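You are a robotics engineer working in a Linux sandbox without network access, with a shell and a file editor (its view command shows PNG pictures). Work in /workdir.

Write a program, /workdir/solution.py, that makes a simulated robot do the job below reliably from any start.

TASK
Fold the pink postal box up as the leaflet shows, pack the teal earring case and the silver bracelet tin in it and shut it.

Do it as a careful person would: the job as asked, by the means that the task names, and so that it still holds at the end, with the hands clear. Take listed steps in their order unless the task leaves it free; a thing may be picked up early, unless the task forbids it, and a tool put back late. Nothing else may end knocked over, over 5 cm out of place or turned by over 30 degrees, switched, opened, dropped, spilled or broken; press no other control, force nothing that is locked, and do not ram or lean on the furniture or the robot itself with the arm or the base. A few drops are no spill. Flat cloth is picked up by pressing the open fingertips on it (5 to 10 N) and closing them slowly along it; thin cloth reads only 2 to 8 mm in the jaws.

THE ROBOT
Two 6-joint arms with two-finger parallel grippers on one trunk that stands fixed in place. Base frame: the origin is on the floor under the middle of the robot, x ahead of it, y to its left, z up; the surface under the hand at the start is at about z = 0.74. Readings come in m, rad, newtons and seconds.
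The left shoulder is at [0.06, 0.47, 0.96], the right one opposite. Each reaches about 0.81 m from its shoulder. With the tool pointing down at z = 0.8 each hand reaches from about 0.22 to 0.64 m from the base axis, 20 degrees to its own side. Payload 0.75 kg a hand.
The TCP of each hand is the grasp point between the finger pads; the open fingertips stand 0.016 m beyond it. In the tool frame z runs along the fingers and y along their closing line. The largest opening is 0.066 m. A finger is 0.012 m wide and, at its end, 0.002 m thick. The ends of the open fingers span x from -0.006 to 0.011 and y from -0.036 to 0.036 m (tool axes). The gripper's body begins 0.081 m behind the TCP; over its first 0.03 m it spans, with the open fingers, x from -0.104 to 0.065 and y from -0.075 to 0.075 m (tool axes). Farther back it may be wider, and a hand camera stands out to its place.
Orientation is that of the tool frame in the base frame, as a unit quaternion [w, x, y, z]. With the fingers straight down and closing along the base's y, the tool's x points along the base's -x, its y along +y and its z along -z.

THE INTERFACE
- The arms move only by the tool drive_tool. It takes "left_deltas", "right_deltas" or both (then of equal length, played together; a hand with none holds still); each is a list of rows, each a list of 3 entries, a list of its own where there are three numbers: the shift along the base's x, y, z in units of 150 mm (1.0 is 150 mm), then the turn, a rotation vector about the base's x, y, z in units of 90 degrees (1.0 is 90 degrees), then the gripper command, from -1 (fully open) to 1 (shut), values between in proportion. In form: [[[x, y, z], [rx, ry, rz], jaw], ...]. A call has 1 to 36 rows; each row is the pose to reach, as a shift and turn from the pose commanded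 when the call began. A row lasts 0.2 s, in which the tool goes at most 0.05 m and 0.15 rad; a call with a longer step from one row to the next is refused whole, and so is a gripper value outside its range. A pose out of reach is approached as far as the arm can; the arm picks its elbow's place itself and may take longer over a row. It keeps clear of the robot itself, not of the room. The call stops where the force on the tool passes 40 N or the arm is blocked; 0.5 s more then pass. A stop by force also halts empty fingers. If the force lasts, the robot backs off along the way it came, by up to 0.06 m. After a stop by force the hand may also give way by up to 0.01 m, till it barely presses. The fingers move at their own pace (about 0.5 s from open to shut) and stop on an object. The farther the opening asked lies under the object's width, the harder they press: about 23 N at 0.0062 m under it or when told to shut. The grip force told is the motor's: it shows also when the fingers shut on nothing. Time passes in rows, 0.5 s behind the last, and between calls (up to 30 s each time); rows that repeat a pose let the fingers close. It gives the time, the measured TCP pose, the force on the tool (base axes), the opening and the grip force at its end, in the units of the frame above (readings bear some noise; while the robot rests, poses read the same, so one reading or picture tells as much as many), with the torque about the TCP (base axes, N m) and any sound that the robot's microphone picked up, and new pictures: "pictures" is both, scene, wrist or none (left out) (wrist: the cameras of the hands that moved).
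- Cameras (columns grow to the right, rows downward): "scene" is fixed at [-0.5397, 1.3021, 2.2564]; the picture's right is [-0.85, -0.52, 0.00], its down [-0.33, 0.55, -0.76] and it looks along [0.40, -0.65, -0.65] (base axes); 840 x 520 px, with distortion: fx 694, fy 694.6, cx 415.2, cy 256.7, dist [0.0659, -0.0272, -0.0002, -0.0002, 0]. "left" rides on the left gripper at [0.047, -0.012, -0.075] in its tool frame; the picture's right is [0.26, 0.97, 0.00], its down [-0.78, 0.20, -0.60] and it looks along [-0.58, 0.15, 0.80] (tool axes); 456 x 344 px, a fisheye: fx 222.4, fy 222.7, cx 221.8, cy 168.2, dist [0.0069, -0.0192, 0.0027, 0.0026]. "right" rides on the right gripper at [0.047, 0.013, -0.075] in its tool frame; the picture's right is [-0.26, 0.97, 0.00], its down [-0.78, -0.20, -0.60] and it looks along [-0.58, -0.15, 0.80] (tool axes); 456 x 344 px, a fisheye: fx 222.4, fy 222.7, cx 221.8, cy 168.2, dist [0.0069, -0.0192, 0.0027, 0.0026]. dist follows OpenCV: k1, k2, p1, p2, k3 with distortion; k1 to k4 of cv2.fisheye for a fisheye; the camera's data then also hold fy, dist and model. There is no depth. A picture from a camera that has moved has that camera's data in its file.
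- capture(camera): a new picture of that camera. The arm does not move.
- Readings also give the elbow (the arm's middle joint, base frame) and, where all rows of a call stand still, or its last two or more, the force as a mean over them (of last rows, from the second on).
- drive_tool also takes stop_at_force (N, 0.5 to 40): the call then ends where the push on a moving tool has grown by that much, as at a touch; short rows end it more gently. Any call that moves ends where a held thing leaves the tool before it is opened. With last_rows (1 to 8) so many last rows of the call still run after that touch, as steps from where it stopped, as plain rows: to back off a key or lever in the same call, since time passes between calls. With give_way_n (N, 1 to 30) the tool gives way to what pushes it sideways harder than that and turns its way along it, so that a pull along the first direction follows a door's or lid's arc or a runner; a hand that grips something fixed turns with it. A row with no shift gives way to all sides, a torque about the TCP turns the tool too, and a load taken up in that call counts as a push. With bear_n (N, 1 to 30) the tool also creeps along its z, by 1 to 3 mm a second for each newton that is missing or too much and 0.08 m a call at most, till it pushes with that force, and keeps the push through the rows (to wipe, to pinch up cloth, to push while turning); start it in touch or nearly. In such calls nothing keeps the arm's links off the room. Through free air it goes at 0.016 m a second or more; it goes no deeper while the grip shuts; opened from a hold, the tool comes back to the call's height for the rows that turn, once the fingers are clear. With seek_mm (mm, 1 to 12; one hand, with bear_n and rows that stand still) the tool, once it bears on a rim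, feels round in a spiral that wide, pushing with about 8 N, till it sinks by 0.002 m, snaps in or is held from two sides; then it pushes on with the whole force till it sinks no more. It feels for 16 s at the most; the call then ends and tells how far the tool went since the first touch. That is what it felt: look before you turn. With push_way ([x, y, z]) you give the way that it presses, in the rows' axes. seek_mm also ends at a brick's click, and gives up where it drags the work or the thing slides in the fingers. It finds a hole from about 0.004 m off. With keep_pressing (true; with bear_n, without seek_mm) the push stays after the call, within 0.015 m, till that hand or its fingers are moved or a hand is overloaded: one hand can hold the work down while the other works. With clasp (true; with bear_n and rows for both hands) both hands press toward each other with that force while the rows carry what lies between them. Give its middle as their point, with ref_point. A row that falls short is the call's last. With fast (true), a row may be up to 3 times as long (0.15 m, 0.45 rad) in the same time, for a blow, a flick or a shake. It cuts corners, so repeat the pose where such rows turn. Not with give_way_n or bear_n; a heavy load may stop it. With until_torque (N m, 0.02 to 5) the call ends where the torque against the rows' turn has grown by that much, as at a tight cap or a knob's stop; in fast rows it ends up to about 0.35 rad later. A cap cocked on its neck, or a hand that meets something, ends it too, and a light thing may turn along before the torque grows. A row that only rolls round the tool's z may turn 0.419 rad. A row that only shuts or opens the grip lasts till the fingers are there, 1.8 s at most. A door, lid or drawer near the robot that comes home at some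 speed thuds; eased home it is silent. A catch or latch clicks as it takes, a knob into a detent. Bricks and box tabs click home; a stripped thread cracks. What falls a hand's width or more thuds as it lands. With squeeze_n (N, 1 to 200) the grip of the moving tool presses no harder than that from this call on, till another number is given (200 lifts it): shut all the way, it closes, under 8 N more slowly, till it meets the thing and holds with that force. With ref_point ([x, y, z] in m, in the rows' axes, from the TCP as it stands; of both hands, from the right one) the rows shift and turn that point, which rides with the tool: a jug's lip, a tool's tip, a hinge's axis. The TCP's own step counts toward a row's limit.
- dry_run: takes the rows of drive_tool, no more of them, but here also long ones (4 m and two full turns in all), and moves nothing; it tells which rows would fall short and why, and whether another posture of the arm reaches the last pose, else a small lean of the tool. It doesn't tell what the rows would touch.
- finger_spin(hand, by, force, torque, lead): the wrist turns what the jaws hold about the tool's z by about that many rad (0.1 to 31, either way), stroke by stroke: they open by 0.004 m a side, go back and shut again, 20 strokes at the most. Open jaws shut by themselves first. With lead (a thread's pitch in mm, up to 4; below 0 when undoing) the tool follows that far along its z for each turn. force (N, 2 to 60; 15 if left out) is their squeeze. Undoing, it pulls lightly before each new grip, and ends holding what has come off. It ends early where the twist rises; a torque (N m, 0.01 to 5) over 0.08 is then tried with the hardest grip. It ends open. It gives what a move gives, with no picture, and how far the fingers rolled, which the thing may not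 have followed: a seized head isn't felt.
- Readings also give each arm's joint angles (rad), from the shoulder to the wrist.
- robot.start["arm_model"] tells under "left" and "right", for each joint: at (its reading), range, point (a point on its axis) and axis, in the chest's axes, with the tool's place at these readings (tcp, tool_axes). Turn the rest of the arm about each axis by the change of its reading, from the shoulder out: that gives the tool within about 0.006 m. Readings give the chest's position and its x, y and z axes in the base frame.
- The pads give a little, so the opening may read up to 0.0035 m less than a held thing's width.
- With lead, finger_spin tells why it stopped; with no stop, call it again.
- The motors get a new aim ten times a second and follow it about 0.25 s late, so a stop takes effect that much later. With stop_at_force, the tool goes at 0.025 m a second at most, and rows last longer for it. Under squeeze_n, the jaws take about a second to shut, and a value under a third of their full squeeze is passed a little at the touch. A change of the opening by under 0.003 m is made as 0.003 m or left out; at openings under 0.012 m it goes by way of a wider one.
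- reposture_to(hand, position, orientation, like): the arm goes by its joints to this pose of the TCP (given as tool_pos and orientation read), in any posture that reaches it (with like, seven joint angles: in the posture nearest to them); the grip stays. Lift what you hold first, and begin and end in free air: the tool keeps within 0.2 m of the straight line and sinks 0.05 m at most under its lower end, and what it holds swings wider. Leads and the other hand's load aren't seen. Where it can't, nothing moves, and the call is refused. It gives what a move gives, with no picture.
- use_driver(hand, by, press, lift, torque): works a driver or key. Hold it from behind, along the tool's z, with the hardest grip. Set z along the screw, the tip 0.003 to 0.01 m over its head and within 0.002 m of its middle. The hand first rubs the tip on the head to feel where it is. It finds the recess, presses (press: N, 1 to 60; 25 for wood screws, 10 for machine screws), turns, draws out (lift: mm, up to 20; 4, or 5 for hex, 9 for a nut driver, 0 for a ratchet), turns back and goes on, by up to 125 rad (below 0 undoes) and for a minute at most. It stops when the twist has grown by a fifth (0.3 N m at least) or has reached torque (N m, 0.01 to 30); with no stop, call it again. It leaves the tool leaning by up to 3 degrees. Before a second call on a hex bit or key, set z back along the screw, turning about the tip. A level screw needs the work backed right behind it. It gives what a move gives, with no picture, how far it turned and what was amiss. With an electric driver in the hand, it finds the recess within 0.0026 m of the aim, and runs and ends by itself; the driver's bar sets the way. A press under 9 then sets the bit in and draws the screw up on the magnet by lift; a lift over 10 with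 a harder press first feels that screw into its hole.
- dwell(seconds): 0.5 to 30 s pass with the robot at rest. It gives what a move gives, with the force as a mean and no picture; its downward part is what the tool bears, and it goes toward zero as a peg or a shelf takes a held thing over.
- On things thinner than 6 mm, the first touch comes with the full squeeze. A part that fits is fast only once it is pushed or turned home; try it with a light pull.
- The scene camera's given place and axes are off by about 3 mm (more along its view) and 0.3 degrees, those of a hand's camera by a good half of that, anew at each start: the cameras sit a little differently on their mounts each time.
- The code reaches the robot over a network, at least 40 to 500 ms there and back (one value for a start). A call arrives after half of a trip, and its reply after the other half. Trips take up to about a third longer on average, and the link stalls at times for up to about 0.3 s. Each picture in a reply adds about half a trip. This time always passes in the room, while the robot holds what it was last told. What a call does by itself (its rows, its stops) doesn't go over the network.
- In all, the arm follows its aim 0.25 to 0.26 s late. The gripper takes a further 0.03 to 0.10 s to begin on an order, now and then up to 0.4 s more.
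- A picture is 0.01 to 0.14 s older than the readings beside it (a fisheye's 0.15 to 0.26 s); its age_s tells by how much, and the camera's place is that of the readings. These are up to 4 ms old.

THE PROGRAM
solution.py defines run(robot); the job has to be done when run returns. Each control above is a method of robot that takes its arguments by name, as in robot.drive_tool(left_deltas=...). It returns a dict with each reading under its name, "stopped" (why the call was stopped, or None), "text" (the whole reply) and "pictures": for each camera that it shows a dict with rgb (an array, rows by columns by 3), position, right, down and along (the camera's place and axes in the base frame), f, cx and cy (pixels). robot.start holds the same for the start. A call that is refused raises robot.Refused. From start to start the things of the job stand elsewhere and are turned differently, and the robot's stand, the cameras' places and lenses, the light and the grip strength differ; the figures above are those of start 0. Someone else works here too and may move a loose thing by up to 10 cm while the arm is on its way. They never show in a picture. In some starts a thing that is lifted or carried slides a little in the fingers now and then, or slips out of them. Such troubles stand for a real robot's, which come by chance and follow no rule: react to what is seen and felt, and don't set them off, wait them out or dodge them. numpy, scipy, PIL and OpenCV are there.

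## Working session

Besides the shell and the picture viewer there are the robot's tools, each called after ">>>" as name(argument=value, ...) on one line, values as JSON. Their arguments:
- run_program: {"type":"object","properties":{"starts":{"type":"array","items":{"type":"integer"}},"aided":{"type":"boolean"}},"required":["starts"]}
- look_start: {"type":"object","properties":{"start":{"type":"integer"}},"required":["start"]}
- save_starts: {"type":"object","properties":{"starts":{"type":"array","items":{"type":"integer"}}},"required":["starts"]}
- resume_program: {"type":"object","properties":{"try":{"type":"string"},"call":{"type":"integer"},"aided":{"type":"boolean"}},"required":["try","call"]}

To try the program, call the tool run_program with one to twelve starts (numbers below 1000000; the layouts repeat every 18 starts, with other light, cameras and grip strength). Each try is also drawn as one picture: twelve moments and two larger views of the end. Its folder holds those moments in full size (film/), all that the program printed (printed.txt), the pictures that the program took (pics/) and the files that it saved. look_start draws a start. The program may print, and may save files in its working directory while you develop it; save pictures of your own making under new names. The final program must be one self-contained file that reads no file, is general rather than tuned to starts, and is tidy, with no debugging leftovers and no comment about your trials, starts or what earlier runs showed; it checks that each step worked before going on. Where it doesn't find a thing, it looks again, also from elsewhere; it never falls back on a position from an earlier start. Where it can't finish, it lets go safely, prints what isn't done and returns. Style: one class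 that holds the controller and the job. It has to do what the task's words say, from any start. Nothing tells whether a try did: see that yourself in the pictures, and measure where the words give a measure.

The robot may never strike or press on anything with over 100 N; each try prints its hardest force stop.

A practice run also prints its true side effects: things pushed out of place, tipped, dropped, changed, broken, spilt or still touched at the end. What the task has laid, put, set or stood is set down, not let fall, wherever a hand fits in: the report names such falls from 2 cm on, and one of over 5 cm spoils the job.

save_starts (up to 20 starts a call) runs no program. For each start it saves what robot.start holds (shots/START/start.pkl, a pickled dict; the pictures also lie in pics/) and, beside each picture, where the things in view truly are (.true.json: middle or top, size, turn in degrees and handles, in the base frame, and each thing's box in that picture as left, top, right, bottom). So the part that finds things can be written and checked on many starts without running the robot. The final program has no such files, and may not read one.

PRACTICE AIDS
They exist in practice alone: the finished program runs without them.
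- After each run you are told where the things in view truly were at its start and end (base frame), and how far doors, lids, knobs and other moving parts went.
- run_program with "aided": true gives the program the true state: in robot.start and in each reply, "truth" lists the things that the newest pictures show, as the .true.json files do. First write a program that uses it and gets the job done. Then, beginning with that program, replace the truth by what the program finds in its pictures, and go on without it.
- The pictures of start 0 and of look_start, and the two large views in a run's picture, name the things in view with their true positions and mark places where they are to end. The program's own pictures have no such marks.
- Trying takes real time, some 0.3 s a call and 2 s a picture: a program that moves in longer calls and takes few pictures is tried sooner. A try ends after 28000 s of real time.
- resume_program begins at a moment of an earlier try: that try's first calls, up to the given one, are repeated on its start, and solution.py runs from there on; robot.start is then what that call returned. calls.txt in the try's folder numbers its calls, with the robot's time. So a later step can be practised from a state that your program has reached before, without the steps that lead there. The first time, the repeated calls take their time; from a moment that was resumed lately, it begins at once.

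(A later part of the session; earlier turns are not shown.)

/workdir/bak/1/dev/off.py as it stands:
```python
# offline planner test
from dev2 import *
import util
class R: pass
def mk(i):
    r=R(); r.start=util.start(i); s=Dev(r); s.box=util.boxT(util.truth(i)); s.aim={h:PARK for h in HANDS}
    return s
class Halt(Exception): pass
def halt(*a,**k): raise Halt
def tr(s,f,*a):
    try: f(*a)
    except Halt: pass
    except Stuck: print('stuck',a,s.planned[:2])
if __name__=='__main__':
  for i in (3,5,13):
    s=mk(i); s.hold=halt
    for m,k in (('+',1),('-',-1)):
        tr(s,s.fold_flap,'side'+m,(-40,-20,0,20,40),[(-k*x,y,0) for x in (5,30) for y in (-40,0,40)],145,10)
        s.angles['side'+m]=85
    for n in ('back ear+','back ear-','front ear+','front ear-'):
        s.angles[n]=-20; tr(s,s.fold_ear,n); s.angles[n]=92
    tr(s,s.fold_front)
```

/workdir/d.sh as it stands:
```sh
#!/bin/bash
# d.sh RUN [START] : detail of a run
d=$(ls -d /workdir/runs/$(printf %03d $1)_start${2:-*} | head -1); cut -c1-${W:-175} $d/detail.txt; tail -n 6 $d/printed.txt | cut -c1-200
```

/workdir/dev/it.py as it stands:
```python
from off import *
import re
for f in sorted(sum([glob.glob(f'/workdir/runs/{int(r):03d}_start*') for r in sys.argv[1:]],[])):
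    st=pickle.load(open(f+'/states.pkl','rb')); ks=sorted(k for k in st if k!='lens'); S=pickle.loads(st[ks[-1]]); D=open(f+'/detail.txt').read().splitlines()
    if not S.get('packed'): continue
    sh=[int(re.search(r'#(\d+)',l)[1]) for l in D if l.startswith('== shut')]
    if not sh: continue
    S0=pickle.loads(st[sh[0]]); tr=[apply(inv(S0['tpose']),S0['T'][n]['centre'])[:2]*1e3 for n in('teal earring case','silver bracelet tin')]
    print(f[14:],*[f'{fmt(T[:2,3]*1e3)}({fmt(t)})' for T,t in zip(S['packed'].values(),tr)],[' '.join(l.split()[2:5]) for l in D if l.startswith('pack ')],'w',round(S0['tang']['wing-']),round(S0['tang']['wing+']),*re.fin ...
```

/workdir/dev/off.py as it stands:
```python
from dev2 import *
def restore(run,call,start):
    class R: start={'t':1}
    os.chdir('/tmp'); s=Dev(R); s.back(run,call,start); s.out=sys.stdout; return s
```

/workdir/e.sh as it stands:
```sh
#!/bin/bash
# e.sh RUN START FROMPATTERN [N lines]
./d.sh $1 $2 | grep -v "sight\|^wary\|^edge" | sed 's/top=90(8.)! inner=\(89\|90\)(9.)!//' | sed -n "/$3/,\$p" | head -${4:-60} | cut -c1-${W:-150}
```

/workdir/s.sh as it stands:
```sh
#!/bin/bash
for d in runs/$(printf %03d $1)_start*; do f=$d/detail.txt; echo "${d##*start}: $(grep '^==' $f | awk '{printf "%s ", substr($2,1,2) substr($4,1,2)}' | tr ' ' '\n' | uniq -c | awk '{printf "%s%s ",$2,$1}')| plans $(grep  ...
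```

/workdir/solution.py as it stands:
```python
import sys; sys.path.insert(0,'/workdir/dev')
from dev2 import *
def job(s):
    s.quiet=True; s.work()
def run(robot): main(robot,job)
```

>>> run_program(starts=[26,36,38,39,41,47,49], aided=true)

```text
start 26: the program ran to its end; ended at 1392 s after 456 calls; force stops 0; side effects: none; picture: runs/091_start26/film.png
truly, at the start (base frame, m): pink postal box middle [0.449, 0.04, 0.741], turned -170.0 degrees; teal earring case middle [0.365, -0.303, 0.757], turned -132.0 degrees; pink postal box inside top [0.45, 0.038, 0.743], turned -170.0 degrees; silver bracelet tin middle [0.426, -0.37, 0.757], turned -138.0 degrees; grey order pad middle [0.395, -0.337, 0.744], turned -138.0 degrees; pink postal box right side middle [0.335, 0.02, 0.741], turned to -0.0 degrees (shut 90.0, open 0.0); pink postal box right front ear middle [0.321, 0.106, 0.741], turned to -0.0 degrees (shut 90.0, open 0.0); pink postal box right back ear middle [0.35, -0.066, 0.741], turned to 0.0 degrees (shut 90.0, open 0.0); pink postal box front wall middle [0.434, 0.129, 0.741], turned to -0.0 degrees (shut 90.0, open 0.0); pink postal box wall top middle [0.428, 0.161, 0.741], turned to -0.0 degrees (shut 90.0, open 0.0); pink postal box lid flap middle [0.493, -0.214, 0.741], turned to -0.0 degrees (shut 90.0, open 0.0); pink postal box back wall middle [0.465, -0.05, 0.741], turned to -0.0 degrees (shut 90.0, open 0.0); pink postal box inner wall middle [0.423, 0.192, 0.741], turned to -0.0 degrees (shut 90.0, open 0.0); pink postal box right lid wing middle [0.378, -0.154, 0.741], turned to 0.0 degrees (shut 90.0, open 0.0); pink postal box lid middle [0.479, -0.134, 0.741], turned to -0.0 degrees (shut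 90.0, open 0.0); pink postal box left side middle [0.563, 0.059, 0.741], turned to -0.0 degrees (shut 90.0, open 0.0)
truly, at the end (base frame, m): pink postal box middle [0.375, 0.096, 0.741], turned -140.0 degrees; pink postal box inside top [0.376, 0.095, 0.743], turned -140.0 degrees; grey order pad middle [0.395, -0.337, 0.744], turned -138.0 degrees; pink postal box wall top middle [0.337, 0.141, 0.8], turned to 80.7 degrees (shut 90.0, open 0.0); pink postal box front wall middle [0.335, 0.143, 0.771], turned to 89.6 degrees (shut 90.0, open 0.0); pink postal box inner wall middle [0.34, 0.138, 0.772], turned to 98.5 degrees (shut 90.0, open 0.0); pink postal box lid flap middle [0.343, 0.134, 0.769], turned to 84.8 degrees (shut 90.0, open 0.0); pink postal box left side middle [0.441, 0.151, 0.771], turned to 89.9 degrees (shut 90.0, open 0.0); pink postal box lid middle [0.379, 0.09, 0.796], turned to 95.0 degrees (shut 90.0, open 0.0)
truly, parts that move: pink postal box right side turns from 90 (shut) to 0 (open) degrees: -0 at the start, -0 to 153.7 on the way, 90 at the end; pink postal box right front ear turns from 90 (shut) to 0 (open) degrees: -0 at the start, -53.8 to 155 on the way, 89.6 at the end; pink postal box right back ear turns from 90 (shut) to 0 (open) degrees: 0 at the start, -53.8 to 153.9 on the way, 89.5 at the end; pink postal box front wall turns from 90 (shut) to 0 (open) degrees: -0 at the start, -0.1 to 90.5 on the way, 89.6 at the end; pink postal box wall top turns from 90 (shut) to 0 (open) degrees: -0 at the start, -0.1 to 97.7 on the way, 80.7 at the end; pink postal box lid flap turns from 90 (shut) to 0 (open) degrees: -0 at the start, -0 to 113.2 on the way, 84.8 at the end; pink postal box back wall turns from 90 (shut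) to 0 (open) degrees: -0 at the start, -0.8 to 90.5 on the way, 88 at the end; pink postal box inner wall turns from 90 (shut) to 0 (open) degrees: -0 at the start, -0.1 to 108.9 on the way, 98.5 at the end
The box is folded, packed and shut.

start 36: the program ran to its end; ended at 1343 s after 454 calls; force stops 0; side effects: none; picture: runs/091_start36/film.png
truly, at the start (base frame, m): pink postal box middle [0.348, 0.068, 0.741], turned 156.0 degrees; teal earring case middle [0.464, -0.348, 0.757], turned 91.0 degrees; pink postal box inside top [0.347, 0.067, 0.743], turned 156.0 degrees; silver bracelet tin middle [0.374, -0.34, 0.757], turned 85.0 degrees; grey order pad middle [0.419, -0.344, 0.744], turned 85.0 degrees; pink postal box front wall middle [0.385, 0.151, 0.741], turned to -0.0 degrees (shut 90.0, open 0.0); pink postal box back wall middle [0.311, -0.014, 0.741], turned to -0.0 degrees (shut 90.0, open 0.0); pink postal box right side middle [0.243, 0.116, 0.741], turned to -0.0 degrees (shut 90.0, open 0.0); pink postal box wall top middle [0.399, 0.181, 0.741], turned to -0.0 degrees (shut 90.0, open 0.0); pink postal box left side middle [0.453, 0.021, 0.741], turned to -0.0 degrees (shut 90.0, open 0.0); pink postal box right front ear middle [0.279, 0.196, 0.741], turned to -0.0 degrees (shut 90.0, open 0.0); pink postal box right back ear middle [0.207, 0.036, 0.741], turned to 0.0 degrees (shut 90.0, open 0.0); pink postal box inner wall middle [0.412, 0.21, 0.741], turned to -0.0 degrees (shut 90.0, open 0.0); pink postal box left front ear middle [0.489, 0.101, 0.741], turned to -0.0 degrees (shut 90.0, open 0.0); pink postal box left back ear middle [0.417, -0.059, 0.741], turned to 0.0 degrees (shut 90.0,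 open 0.0); pink postal box lid middle [0.275, -0.092, 0.741], turned to -0.0 degrees (shut 90.0, open 0.0)
truly, at the end (base frame, m): pink postal box inside top [0.321, 0.038, 0.743], turned -149.0 degrees; grey order pad middle [0.419, -0.344, 0.744], turned 85.0 degrees; pink postal box wall top middle [0.29, 0.09, 0.8], turned to 82.2 degrees (shut 90.0, open 0.0); pink postal box front wall middle [0.288, 0.092, 0.771], turned to 89.6 degrees (shut 90.0, open 0.0)
truly, parts that move: pink postal box front wall turns from 90 (shut) to 0 (open) degrees: -0 at the start, -0.1 to 90.5 on the way, 89.6 at the end; pink postal box back wall turns from 90 (shut) to 0 (open) degrees: -0 at the start, -0.6 to 90.5 on the way, 88 at the end; pink postal box right side turns from 90 (shut) to 0 (open) degrees: -0 at the start, -0 to 150.9 on the way, 89.8 at the end; pink postal box wall top turns from 90 (shut) to 0 (open) degrees: -0 at the start, -0.1 to 97.4 on the way, 82.2 at the end; pink postal box left side turns from 90 (shut) to 0 (open) degrees: -0 at the start, -0 to 147.1 on the way, 89.8 at the end; pink postal box right front ear turns from 90 (shut) to 0 (open) degrees: -0 at the start, -43.2 to 154.2 on the way, 89.6 at the end; pink postal box right back ear turns from 90 (shut) to 0 (open) degrees: 0 at the start, -43.1 to 155.7 on the way, 89.5 at the end; pink postal box inner wall turns from 90 (shut) to 0 (open) degrees: -0 at the start, -0.1 to 110.1 on the way, 97.6 at the end
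turning an ear in: no way for the hands to get at the box
The box is folded, packed and shut.

start 38: the program ran to its end; ended at 1715 s after 561 calls; force stops 1, the hardest at 44 N; side effects: none; picture: runs/091_start38/film.png
truly, at the start (base frame, m): pink postal box middle [0.432, 0.089, 0.741], turned -164.0 degrees; teal earring case middle [0.324, -0.427, 0.757], turned -34.0 degrees; pink postal box inside top [0.432, 0.087, 0.743], turned -164.0 degrees; silver bracelet tin middle [0.381, -0.358, 0.757], turned -40.0 degrees; grey order pad middle [0.353, -0.392, 0.744], turned -40.0 degrees; pink postal box right lid wing middle [0.382, -0.112, 0.741], turned to 0.0 degrees (shut 90.0, open 0.0); pink postal box right side middle [0.321, 0.057, 0.741], turned to -0.0 degrees (shut 90.0, open 0.0); pink postal box lid flap middle [0.503, -0.158, 0.741], turned to -0.0 degrees (shut 90.0, open 0.0); pink postal box right front ear middle [0.297, 0.141, 0.741], turned to -0.0 degrees (shut 90.0, open 0.0); pink postal box right back ear middle [0.345, -0.027, 0.741], turned to 0.0 degrees (shut 90.0, open 0.0); pink postal box front wall middle [0.407, 0.176, 0.741], turned to -0.0 degrees (shut 90.0, open 0.0); pink postal box back wall middle [0.457, 0.001, 0.741], turned to -0.0 degrees (shut 90.0, open 0.0); pink postal box wall top middle [0.398, 0.207, 0.741], turned to -0.0 degrees (shut 90.0, open 0.0); pink postal box lid middle [0.48, -0.081, 0.741], turned to -0.0 degrees (shut 90.0, open 0.0); pink postal box inner wall middle [0.389, 0.238, 0.741], turned to -0.0 degrees (shut 90.0, open 0.0); pink postal box left side middle [0.543, 0.121, 0.741], turned to -0.0 degrees (shut 90.0, open 0.0)
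truly, at the end (base frame, m): pink postal box inside top [0.344, 0.079, 0.743], turned -142.0 degrees; grey order pad middle [0.353, -0.392, 0.744], turned -40.0 degrees; pink postal box wall top middle [0.307, 0.126, 0.8], turned to 86.2 degrees (shut 90.0, open 0.0); pink postal box left front ear middle [0.352, 0.161, 0.771], turned to 89.6 degrees (shut 90.0, open 0.0); pink postal box front wall middle [0.305, 0.129, 0.771], turned to 89.5 degrees (shut 90.0, open 0.0); pink postal box lid flap middle [0.312, 0.119, 0.768], turned to 84.5 degrees (shut 90.0, open 0.0); pink postal box left side middle [0.411, 0.133, 0.771], turned to 89.9 degrees (shut 90.0, open 0.0); pink postal box lid middle [0.347, 0.074, 0.796], turned to 95.3 degrees (shut 90.0, open 0.0)
truly, parts that move: pink postal box right lid wing turns from 90 (shut) to 0 (open) degrees: 0 at the start, 0 to 166.9 on the way, 94 at the end; pink postal box right side turns from 90 (shut) to 0 (open) degrees: -0 at the start, -0 to 155.6 on the way, 89.9 at the end; pink postal box lid flap turns from 90 (shut) to 0 (open) degrees: -0 at the start, -0 to 109 on the way, 84.5 at the end; pink postal box right front ear turns from 90 (shut) to 0 (open) degrees: -0 at the start, -60 to 152.1 on the way, 89.6 at the end; pink postal box right back ear turns from 90 (shut) to 0 (open) degrees: 0 at the start, -59.9 to 156 on the way, 89.5 at the end; pink postal box front wall turns from 90 (shut) to 0 (open) degrees: -0 at the start, -0.1 to 90.5 on the way, 89.5 at the end; pink postal box back wall turns from 90 (shut) to 0 (open) degrees: -0 at the start, -0.6 to 90.4 on the way, 88 at the end; pink postal box wall top turns from 90 (shut) to 0 (open) degrees: -0 at the start, -0.5 to 98 on the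 way, 86.2 at the end
locking the inner wall: stopped in row 4 (left hand): the force on the tool passed its limit at 44 N (the readings are from after the stop); the commanded pose is now the measured one
The box is folded, packed and shut.

start 39: the program ran to its end; ended at 1514 s after 516 calls; force stops 0; side effects: none; picture: runs/091_start39/film.png
truly, at the start (base frame, m): pink postal box middle [0.387, 0.05, 0.741], turned 160.0 degrees; teal earring case middle [0.39, -0.355, 0.757], turned 170.0 degrees; pink postal box inside top [0.387, 0.048, 0.743], turned 160.0 degrees; silver bracelet tin middle [0.365, -0.441, 0.757], turned 164.0 degrees; pink postal box back wall middle [0.356, -0.035, 0.741], turned to -0.0 degrees (shut 90.0, open 0.0); pink postal box right side middle [0.279, 0.09, 0.741], turned to -0.0 degrees (shut 90.0, open 0.0); pink postal box right back ear middle [0.248, 0.008, 0.741], turned to 0.0 degrees (shut 90.0, open 0.0); pink postal box front wall middle [0.419, 0.135, 0.741], turned to -0.0 degrees (shut 90.0, open 0.0); pink postal box right front ear middle [0.309, 0.172, 0.741], turned to -0.0 degrees (shut 90.0, open 0.0); pink postal box left side middle [0.496, 0.009, 0.741], turned to -0.0 degrees (shut 90.0, open 0.0); pink postal box wall top middle [0.43, 0.165, 0.741], turned to -0.0 degrees (shut 90.0, open 0.0); grey order pad middle [0.378, -0.398, 0.744], turned 164.0 degrees; pink postal box left back ear middle [0.465, -0.073, 0.741], turned to 0.0 degrees (shut 90.0, open 0.0); pink postal box lid middle [0.326, -0.116, 0.741], turned to -0.0 degrees (shut 90.0, open 0.0); pink postal box lid flap middle [0.298, -0.191, 0.741], turned to -0.0 degrees (shut 90.0, open 0.0); pink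 postal box right lid wing middle [0.229, -0.083, 0.741], turned to 0.0 degrees (shut 90.0, open 0.0)
truly, at the end (base frame, m): pink postal box inside top [0.375, 0.035, 0.743], turned -161.0 degrees; grey order pad middle [0.378, -0.398, 0.744], turned 164.0 degrees; pink postal box wall top middle [0.355, 0.091, 0.8], turned to 79.9 degrees (shut 90.0, open 0.0)
truly, parts that move: pink postal box back wall turns from 90 (shut) to 0 (open) degrees: -0 at the start, -0.8 to 90.5 on the way, 88 at the end; pink postal box right side turns from 90 (shut) to 0 (open) degrees: -0 at the start, -0 to 149.8 on the way, 89.9 at the end; pink postal box right back ear turns from 90 (shut) to 0 (open) degrees: 0 at the start, -39.8 to 154.7 on the way, 89.5 at the end; pink postal box front wall turns from 90 (shut) to 0 (open) degrees: -0 at the start, -0.1 to 90.4 on the way, 89.6 at the end; pink postal box right front ear turns from 90 (shut) to 0 (open) degrees: -0 at the start, -31.5 to 155 on the way, 89.6 at the end; pink postal box left side turns from 90 (shut) to 0 (open) degrees: -0 at the start, -0 to 152.9 on the way, 89.8 at the end; pink postal box wall top turns from 90 (shut) to 0 (open) degrees: -0 at the start, -0.1 to 97 on the way, 79.9 at the end; pink postal box left back ear turns from 90 (shut) to 0 (open) degrees: 0 at the start, -50.7 to 153.7 on the way, 89.5 at the end
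The box is folded, packed and shut.

start 41: the program ran to its end; ended at 1510 s after 512 calls; force stops 0; side effects: none; picture: runs/091_start41/film.png
truly, at the start (base frame, m): pink postal box middle [0.413, 0.028, 0.741], turned 175.0 degrees; teal earring case middle [0.457, -0.371, 0.757], turned 115.0 degrees; pink postal box inside top [0.413, 0.026, 0.743], turned 175.0 degrees; silver bracelet tin middle [0.371, -0.4, 0.757], turned 109.0 degrees; grey order pad middle [0.414, -0.385, 0.744], turned 109.0 degrees; pink postal box lid flap middle [0.39, -0.228, 0.741], turned to -0.0 degrees (shut 90.0, open 0.0); pink postal box lid middle [0.397, -0.148, 0.741], turned to -0.0 degrees (shut 90.0, open 0.0); pink postal box right side middle [0.298, 0.038, 0.741], turned to -0.0 degrees (shut 90.0, open 0.0); pink postal box right front ear middle [0.306, 0.126, 0.741], turned to -0.0 degrees (shut 90.0, open 0.0); pink postal box right lid wing middle [0.294, -0.141, 0.741], turned to 0.0 degrees (shut 90.0, open 0.0); pink postal box left lid wing middle [0.499, -0.16, 0.741], turned to 0.0 degrees (shut 90.0, open 0.0); pink postal box right back ear middle [0.29, -0.049, 0.741], turned to 0.0 degrees (shut 90.0, open 0.0); pink postal box front wall middle [0.421, 0.118, 0.741], turned to -0.0 degrees (shut 90.0, open 0.0); pink postal box wall top middle [0.424, 0.151, 0.741], turned to -0.0 degrees (shut 90.0, open 0.0); pink postal box back wall middle [0.405, -0.062, 0.741], turned to -0.0 degrees (shut 90.0, open 0.0); pink postal box inner wall middle [0.427, 0.182, 0.741], turned to -0.0 degrees (shut 90.0, open 0.0)
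truly, at the end (base frame, m): pink postal box inside top [0.377, -0.004, 0.743], turned -14.0 degrees; grey order pad middle [0.414, -0.385, 0.744], turned 109.0 degrees
truly, parts that move: pink postal box lid flap turns from 90 (shut) to 0 (open) degrees: -0 at the start, -0 to 112.7 on the way, 84.5 at the end; pink postal box lid turns from 90 (shut) to 0 (open) degrees: -0 at the start, -0.3 to 95.4 on the way, 95.3 at the end; pink postal box right side turns from 90 (shut) to 0 (open) degrees: -0 at the start, -0 to 154.8 on the way, 89.8 at the end; pink postal box right front ear turns from 90 (shut) to 0 (open) degrees: -0 at the start, -57.4 to 150.7 on the way, 89.6 at the end; pink postal box right lid wing turns from 90 (shut) to 0 (open) degrees: 0 at the start, 0 to 166.5 on the way, 94 at the end; pink postal box left lid wing turns from 90 (shut) to 0 (open) degrees: 0 at the start, 0 to 168.2 on the way, 94.6 at the end; pink postal box right back ear turns from 90 (shut) to 0 (open) degrees: 0 at the start, -57.4 to 154.9 on the way, 89.5 at the end; pink postal box front wall turns from 90 (shut) to 0 (open) degrees: -0 at the start, -0.1 to 90.5 on the way, 89.6 at the end
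The box is folded, packed and shut.

start 47: the program ran to its end; ended at 1566 s after 492 calls; force stops 0; side effects: none; picture: runs/091_start47/film.png
truly, at the start (base frame, m): pink postal box middle [0.357, 0.196, 0.741], turned -153.0 degrees; teal earring case middle [0.619, -0.093, 0.757], turned -139.0 degrees; pink postal box inside top [0.357, 0.194, 0.743], turned -153.0 degrees; silver bracelet tin middle [0.67, -0.167, 0.757], turned -145.0 degrees; pink postal box left side middle [0.46, 0.248, 0.741], turned to -0.0 degrees (shut 90.0, open 0.0); pink postal box left front ear middle [0.42, 0.326, 0.741], turned to -0.0 degrees (shut 90.0, open 0.0); pink postal box left back ear middle [0.499, 0.17, 0.741], turned to 0.0 degrees (shut 90.0, open 0.0); pink postal box front wall middle [0.315, 0.276, 0.741], turned to -0.0 degrees (shut 90.0, open 0.0); pink postal box wall top middle [0.301, 0.305, 0.741], turned to -0.0 degrees (shut 90.0, open 0.0); pink postal box back wall middle [0.398, 0.115, 0.741], turned to -0.0 degrees (shut 90.0, open 0.0); pink postal box inner wall middle [0.286, 0.334, 0.741], turned to -0.0 degrees (shut 90.0, open 0.0); leaflet middle [0.65, 0.416, 0.873], turned -32.0 degrees; pink postal box left lid wing middle [0.53, 0.083, 0.741], turned to 0.0 degrees (shut 90.0, open 0.0); pink postal box right side middle [0.254, 0.143, 0.741], turned to -0.0 degrees (shut 90.0, open 0.0); pink postal box right front ear middle [0.214, 0.221, 0.741], turned to -0.0 degrees (shut 90.0, open 0.0); pink postal box lid middle [0.437, 0.039, 0.741], turned to -0.0 degrees (shut 90.0, open 0.0)
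truly, at the end (base frame, m): pink postal box inside top [0.342, 0.1, 0.743], turned -138.0 degrees; pink postal box wall top middle [0.301, 0.144, 0.8], turned to 83.1 degrees (shut 90.0, open 0.0); pink postal box front wall middle [0.299, 0.147, 0.771], turned to 89.6 degrees (shut 90.0, open 0.0); pink postal box inner wall middle [0.304, 0.141, 0.772], turned to 96.2 degrees (shut 90.0, open 0.0); pink postal box left side middle [0.405, 0.159, 0.771], turned to 90.5 degrees (shut 90.0, open 0.0); pink postal box left lid wing middle [0.403, 0.15, 0.775], turned to 97.4 degrees (shut 90.0, open 0.0); leaflet middle [0.65, 0.416, 0.873], turned -32.0 degrees; pink postal box lid middle [0.345, 0.096, 0.796], turned to 95.2 degrees (shut 90.0, open 0.0)
truly, parts that move: pink postal box left side turns from 90 (shut) to 0 (open) degrees: -0 at the start, -0 to 158.9 on the way, 90.5 at the end; pink postal box left front ear turns from 90 (shut) to 0 (open) degrees: -0 at the start, -70.9 to 152.1 on the way, 89.6 at the end; pink postal box left back ear turns from 90 (shut) to 0 (open) degrees: 0 at the start, -70.8 to 154 on the way, 89.5 at the end; pink postal box front wall turns from 90 (shut) to 0 (open) degrees: -0 at the start, -0.1 to 90.5 on the way, 89.6 at the end; pink postal box wall top turns from 90 (shut) to 0 (open) degrees: -0 at the start, -0 to 98.3 on the way, 83.1 at the end; pink postal box back wall turns from 90 (shut) to 0 (open) degrees: -0 at the start, -0.7 to 90.5 on the way, 88 at the end; pink postal box inner wall turns from 90 (shut) to 0 (open) degrees: -0 at the start, -0 to 110 on the way, 96.2 at the end; pink postal box left lid wing turns from 90 (shut) to 0 (open) degrees: 0 at the start, 0 to 169.3 on the way, 97.4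 at the end
The box is folded, packed and shut.

start 49: the program ran to its end; ended at 1549 s after 545 calls; force stops 0; side effects: none; picture: runs/091_start49/film.png
truly, at the start (base frame, m): pink postal box middle [0.318, 0.14, 0.741], turned -131.0 degrees; teal earring case middle [0.663, -0.146, 0.757], turned 71.0 degrees; pink postal box inside top [0.32, 0.139, 0.743], turned -131.0 degrees; silver bracelet tin middle [0.581, -0.108, 0.757], turned 65.0 degrees; pink postal box front wall middle [0.25, 0.199, 0.741], turned to -0.0 degrees (shut 90.0, open 0.0); pink postal box back wall middle [0.387, 0.081, 0.741], turned to -0.0 degrees (shut 90.0, open 0.0); pink postal box left side middle [0.394, 0.228, 0.741], turned to -0.0 degrees (shut 90.0, open 0.0); pink postal box wall top middle [0.225, 0.221, 0.741], turned to -0.0 degrees (shut 90.0, open 0.0); pink postal box right side middle [0.243, 0.053, 0.741], turned to -0.0 degrees (shut 90.0, open 0.0); pink postal box left front ear middle [0.327, 0.285, 0.741], turned to -0.0 degrees (shut 90.0, open 0.0); pink postal box left back ear middle [0.46, 0.17, 0.741], turned to 0.0 degrees (shut 90.0, open 0.0); pink postal box right front ear middle [0.177, 0.11, 0.741], turned to -0.0 degrees (shut 90.0, open 0.0); pink postal box inner wall middle [0.201, 0.241, 0.741], turned to -0.0 degrees (shut 90.0, open 0.0); pink postal box right back ear middle [0.309, -0.005, 0.741], turned to 0.0 degrees (shut 90.0, open 0.0); pink postal box lid middle [0.452, 0.025, 0.741], turned to -0.0 degrees (shut 90.0, open 0.0); pink postal box left lid wing middle [0.521, 0.101, 0.741], turned to 0.0 degrees (shut 90.0, open 0.0)
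truly, at the end (base frame, m): pink postal box inside top [0.406, 0.005, 0.743], turned -146.0 degrees; leaflet middle [0.638, 0.293, 0.873], turned -57.0 degrees
truly, parts that move: pink postal box front wall turns from 90 (shut) to 0 (open) degrees: -0 at the start, -0.1 to 90.5 on the way, 89.6 at the end; pink postal box back wall turns from 90 (shut) to 0 (open) degrees: -0 at the start, -0.8 to 90.5 on the way, 88 at the end; pink postal box left side turns from 90 (shut) to 0 (open) degrees: -0 at the start, -0 to 154.9 on the way, 89.8 at the end; pink postal box wall top turns from 90 (shut) to 0 (open) degrees: -0 at the start, -0 to 98.3 on the way, 82.3 at the end; pink postal box right side turns from 90 (shut) to 0 (open) degrees: -0 at the start, -0 to 150.2 on the way, 89.9 at the end; pink postal box left front ear turns from 90 (shut) to 0 (open) degrees: -0 at the start, -57.8 to 151.2 on the way, 89.6 at the end; pink postal box left back ear turns from 90 (shut) to 0 (open) degrees: 0 at the start, -57.8 to 154.1 on the way, 89.5 at the end; pink postal box right front ear turns from 90 (shut) to 0 (open) degrees: -0 at the start, -41 to 153.5 on the way, 89.6 at the end
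The box is folded, packed and shut.
```

```bash
cd /workdir; ./s.sh 91; cd dev; python3 it.py 91; cd ..; for s in 26 36 38 39 41 47 49; do echo $s $(grep "^lag" runs/091_start$s/detail.txt | cut -d' ' -f3- | tr '\n' '|'); done; ./e.sh 91 36 "== turning" 60 | grep -B12 -A14 RECOVER; ./e.sh 91 38 "== lock" 30
```

```text
26: rasi2 tuea4 liin1 loin1 rawi2 rafl1 raba1 paea1 pabr1 shli1 | plans | slides 5 | END 456 t 1391.6 real 850
36: rasi2 tuea5 liin1 loin1 rawi2 rafl1 raba1 paea1 pabr1 shli1 | plans 4.1 21.8 | slides 4 | END 454 t 1342.7 real 827
38: rasi2 tuea4 liin1 loin2 rawi2 rafl1 raba2 paea1 pabr1 shli1 | plans 3.5 4.9 3.2 | slides 7 | END 561 t 1714.5 real 1079
39: rasi2 tuea4 liin1 loin1 rawi2 rafl1 raba1 paea1 pabr1 shli1 | plans 3.2 | slides 8 | END 516 t 1513.6 real 951
41: rasi2 tuea4 liin1 loin1 rawi2 rafl1 raba1 paea1 pabr1 shli1 | plans | slides 8 | END 512 t 1510.1 real 958
47: rasi2 tuea4 liin1 loin1 rawi2 rafl1 raba1 paea1 pabr1 shli1 | plans 3.3 3.9 | slides 8 | END 492 t 1565.5 real 942
49: rasi2 tuea4 liin1 loin1 rawi2 rafl1 raba1 paea1 pabr1 shli1 | plans 4.1 | slides 9 | END 545 t 1549.3 real 964
091_start26 29,3(30,2) -35,6(-34,5) ['right 10 10', 'right -30 -30'] w 99 94 back=87(88) lid=91(95)!
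091_start36 -33,6(-33,5) 31,4(31,4) ['right 10 10', 'right -10 -10'] w 96 93 back=88(88) lid=91(95)!
091_start38 -33,3(-32,1) 28,1(28,0) ['right 20 20', 'right 0 0'] w 96 95 back=87(88) lid=95(95)
091_start39 -31,4(-29,4) 24,2(25,1) ['right -20 -20', 'right -10 -10'] w 98 96 back=87(88) lid=93(95)
091_start41 30,3(30,2) -31,4(-31,2) ['right -20 -20', 'right -20 -20'] w 96 94 back=88(88) lid=93(95)
091_start47 29,3(29,2) -35,7(-33,7) ['right -30 -20', 'right -30 -30'] w 98 100 back=87(88) lid=94(95)
091_start49 -30,4(-26,11) 29,3(32,10) ['right 40 30', 'right -20 -20'] w 98 103 back=86(88) lid=96(95)
26 72 -3 -1,0,0|64 -4 -0,-1,1|59 -5 -1,-0,-0|53 1 -4,3,9|
36 72 -2 0,-0,-0|64 -3 -0,1,-0|59 -4 -2,2,-1|53 0 -4,4,8|
38 72 -2 -2,1,1|64 -3 -1,-1,-1|59 -3 0,-0,1|53 2 -5,5,11|
39 72 -1 -2,1,1|64 -3 -4,4,0|59 -4 -2,2,0|53 0 -2,3,7|
41 72 -3 0,0,-1|64 -4 -2,-2,-1|59 -4 -1,0,0|53 1 1,-1,6|
47 72 -2 0,0,-0|64 -4 -3,1,-2|59 -3 -2,1,0|53 2 -3,2,9|
49 72 -2 -4,5,-1|64 -5 -4,2,-1|59 -2 -6,4,2|53 1 2,-0,5|
== turning an ear in #82 t=299 real=189
plan left 21.8 at 0.39,0.10,157
RECOVER 82 None []
  inspect #94  sh 0.90 n 383 err -2,1,0,0.0 eF+=-30(-23)!
== turning an ear in #94 t=337 real=212
plan right 2.7 at 0.39,0.09,157
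  stroke 0,0,8,-1 hold -54,-31 z -0.0,0.2,-1.0
  look #96 l sh 0.91 n 99 err -3,-0,-0,0.2 
  look #101 r sh 0.86 n 86 err -1,0,1,-0.4 
  inspect #116  sh 0.89 n 408 err -3,-1,0,-0.1 eB+=89(91)
== turning an ear in #116 t=407 real=253
plan left 0.4 at 0.39,0.10,157
  stroke 0,0,8,1 hold -50,29 z -0.1,-0.4,-0.9
  look #118 r sh 0.83 n 110 err -3,-1,0,-0.3 
  look #121 l sh 0.59 n 45 err -1,-2,-0,-0.4 
  inspect #135  sh 0.81 n 381 err -2,1,0,-0.2 eF+=88(88)
== turning an ear in #135 t=469 real=291
== locking the inner wall #225 t=757 real=470
slide #225 right 0.0 by -0.02,0.06,12
  look #227 r sh 0.74 n 91 err -10,-0,-2,-0.6 
  inspect #235  sh 0.84 n 445 err -4,3,0,-0.7 top=13(17)! inner=13(7)!
plan left 4.9 at 0.37,-0.05,139
  stroke 30,0,20,1 hold -19,15 z 0.5,-0.2,-0.8
  look #236 r sh 0.93 n 128 err -6,2,-0,-0.9 
  look #239 l sh 0.76 n 68 err -6,4,0,-1.2 
   >> 259 stopped in row 4 (left hand): the force on the tool passed its limit at 44 N (the readings are from after the stop); the commanded pose is n
RECOVER 259 None []
  inspect #270  sh 0.81 n 449 err -5,3,0,-0.7 front=47(47) top=16(22)! inner=16(9)!
== locking the inner wall #270 t=863 real=549
slide #270 right 0.0 by 0.02,0.09,72
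  look #272 r sh 0.75 n 132 err -5,2,1,-0.8 
  inspect #280  sh 0.89 n 634 err -0,6,0,-0.7 top=15(22)! inner=15(9)!
plan left 1.3 at 0.39,0.03,210
  stroke -15,0,-30,1 hold -0,34 z -0.1,-0.6,-0.8
  look #281 r sh 0.92 n 146 err 1,8,-0,-0.3 
  look #284 l sh 0.94 n 140 err 2,6,-1,-0.9 
  stroke 0 hold 57,-60 z -0.2,0.1,-1.0
  look #306 r sh 0.95 n 165 err -1,6,-0,-0.7 
   >> 310 heard: click, click
  inspect #317  sh 0.92 n 477 err -0,5,0,-0.7 
== raising a wing #317 t=997 real=642
slide #317 left 0.0 by -0.00,-0.00,-24
  look #319 l sh 0.84 n 57 err -1,4,-0,-0.8 
  inspect #327  sh 0.84 n 478 err -5,5,0,-1.0 
plan right 0.4 at 0.40,0.02,183
  stroke -20,10,-15,1 hold 49,140 z -0.2,0.3,-0.9
  look #329 l sh 0.90 n 84 err -1,6,-0,-0.7 
```

View /workdir/runs/091_start47/film.png

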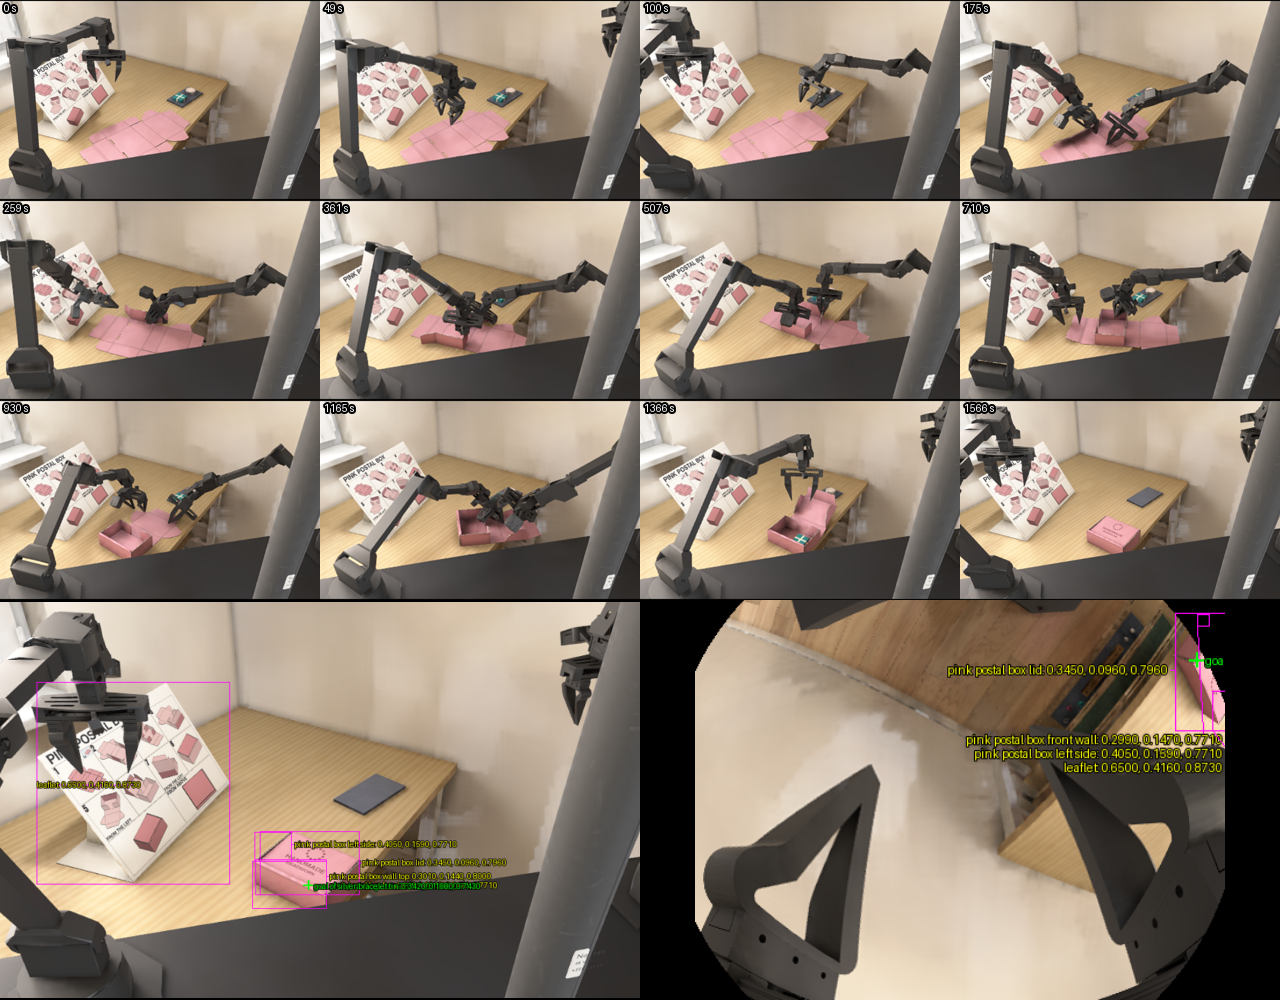

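```bash
cd /workdir; cp solution.py dev/dev_solution.py; cat dev/assemble.py; python3 dev/assemble.py; python3 -m pyflakes solution.py 2>&1 | head; awk 'length>130' solution.py | wc -l; awk '{print length}' solution.py | sort -n | tail -3; grep -n "fmt\|note\|show(" solution.py; free -m
```

```text
import glob,re,sys
src=''.join(open(f).read() for f in sorted(glob.glob('/workdir/src/*.py')))
src=re.sub(r'^ *self\.(show|note)\(.*\)\n','',src,flags=re.M)
open(sys.argv[1] if len(sys.argv)>1 else '/workdir/solution.py','w').write(src)
compile(src,'s','exec'); print(src.count('\n'),'lines')
1726 lines
python3.13: No module named pyflakes
28
152
161
165
               total        used        free      shared  buff/cache   available
Mem:            3984         379        3155          13         692        3605
Swap:              0           0           0
```

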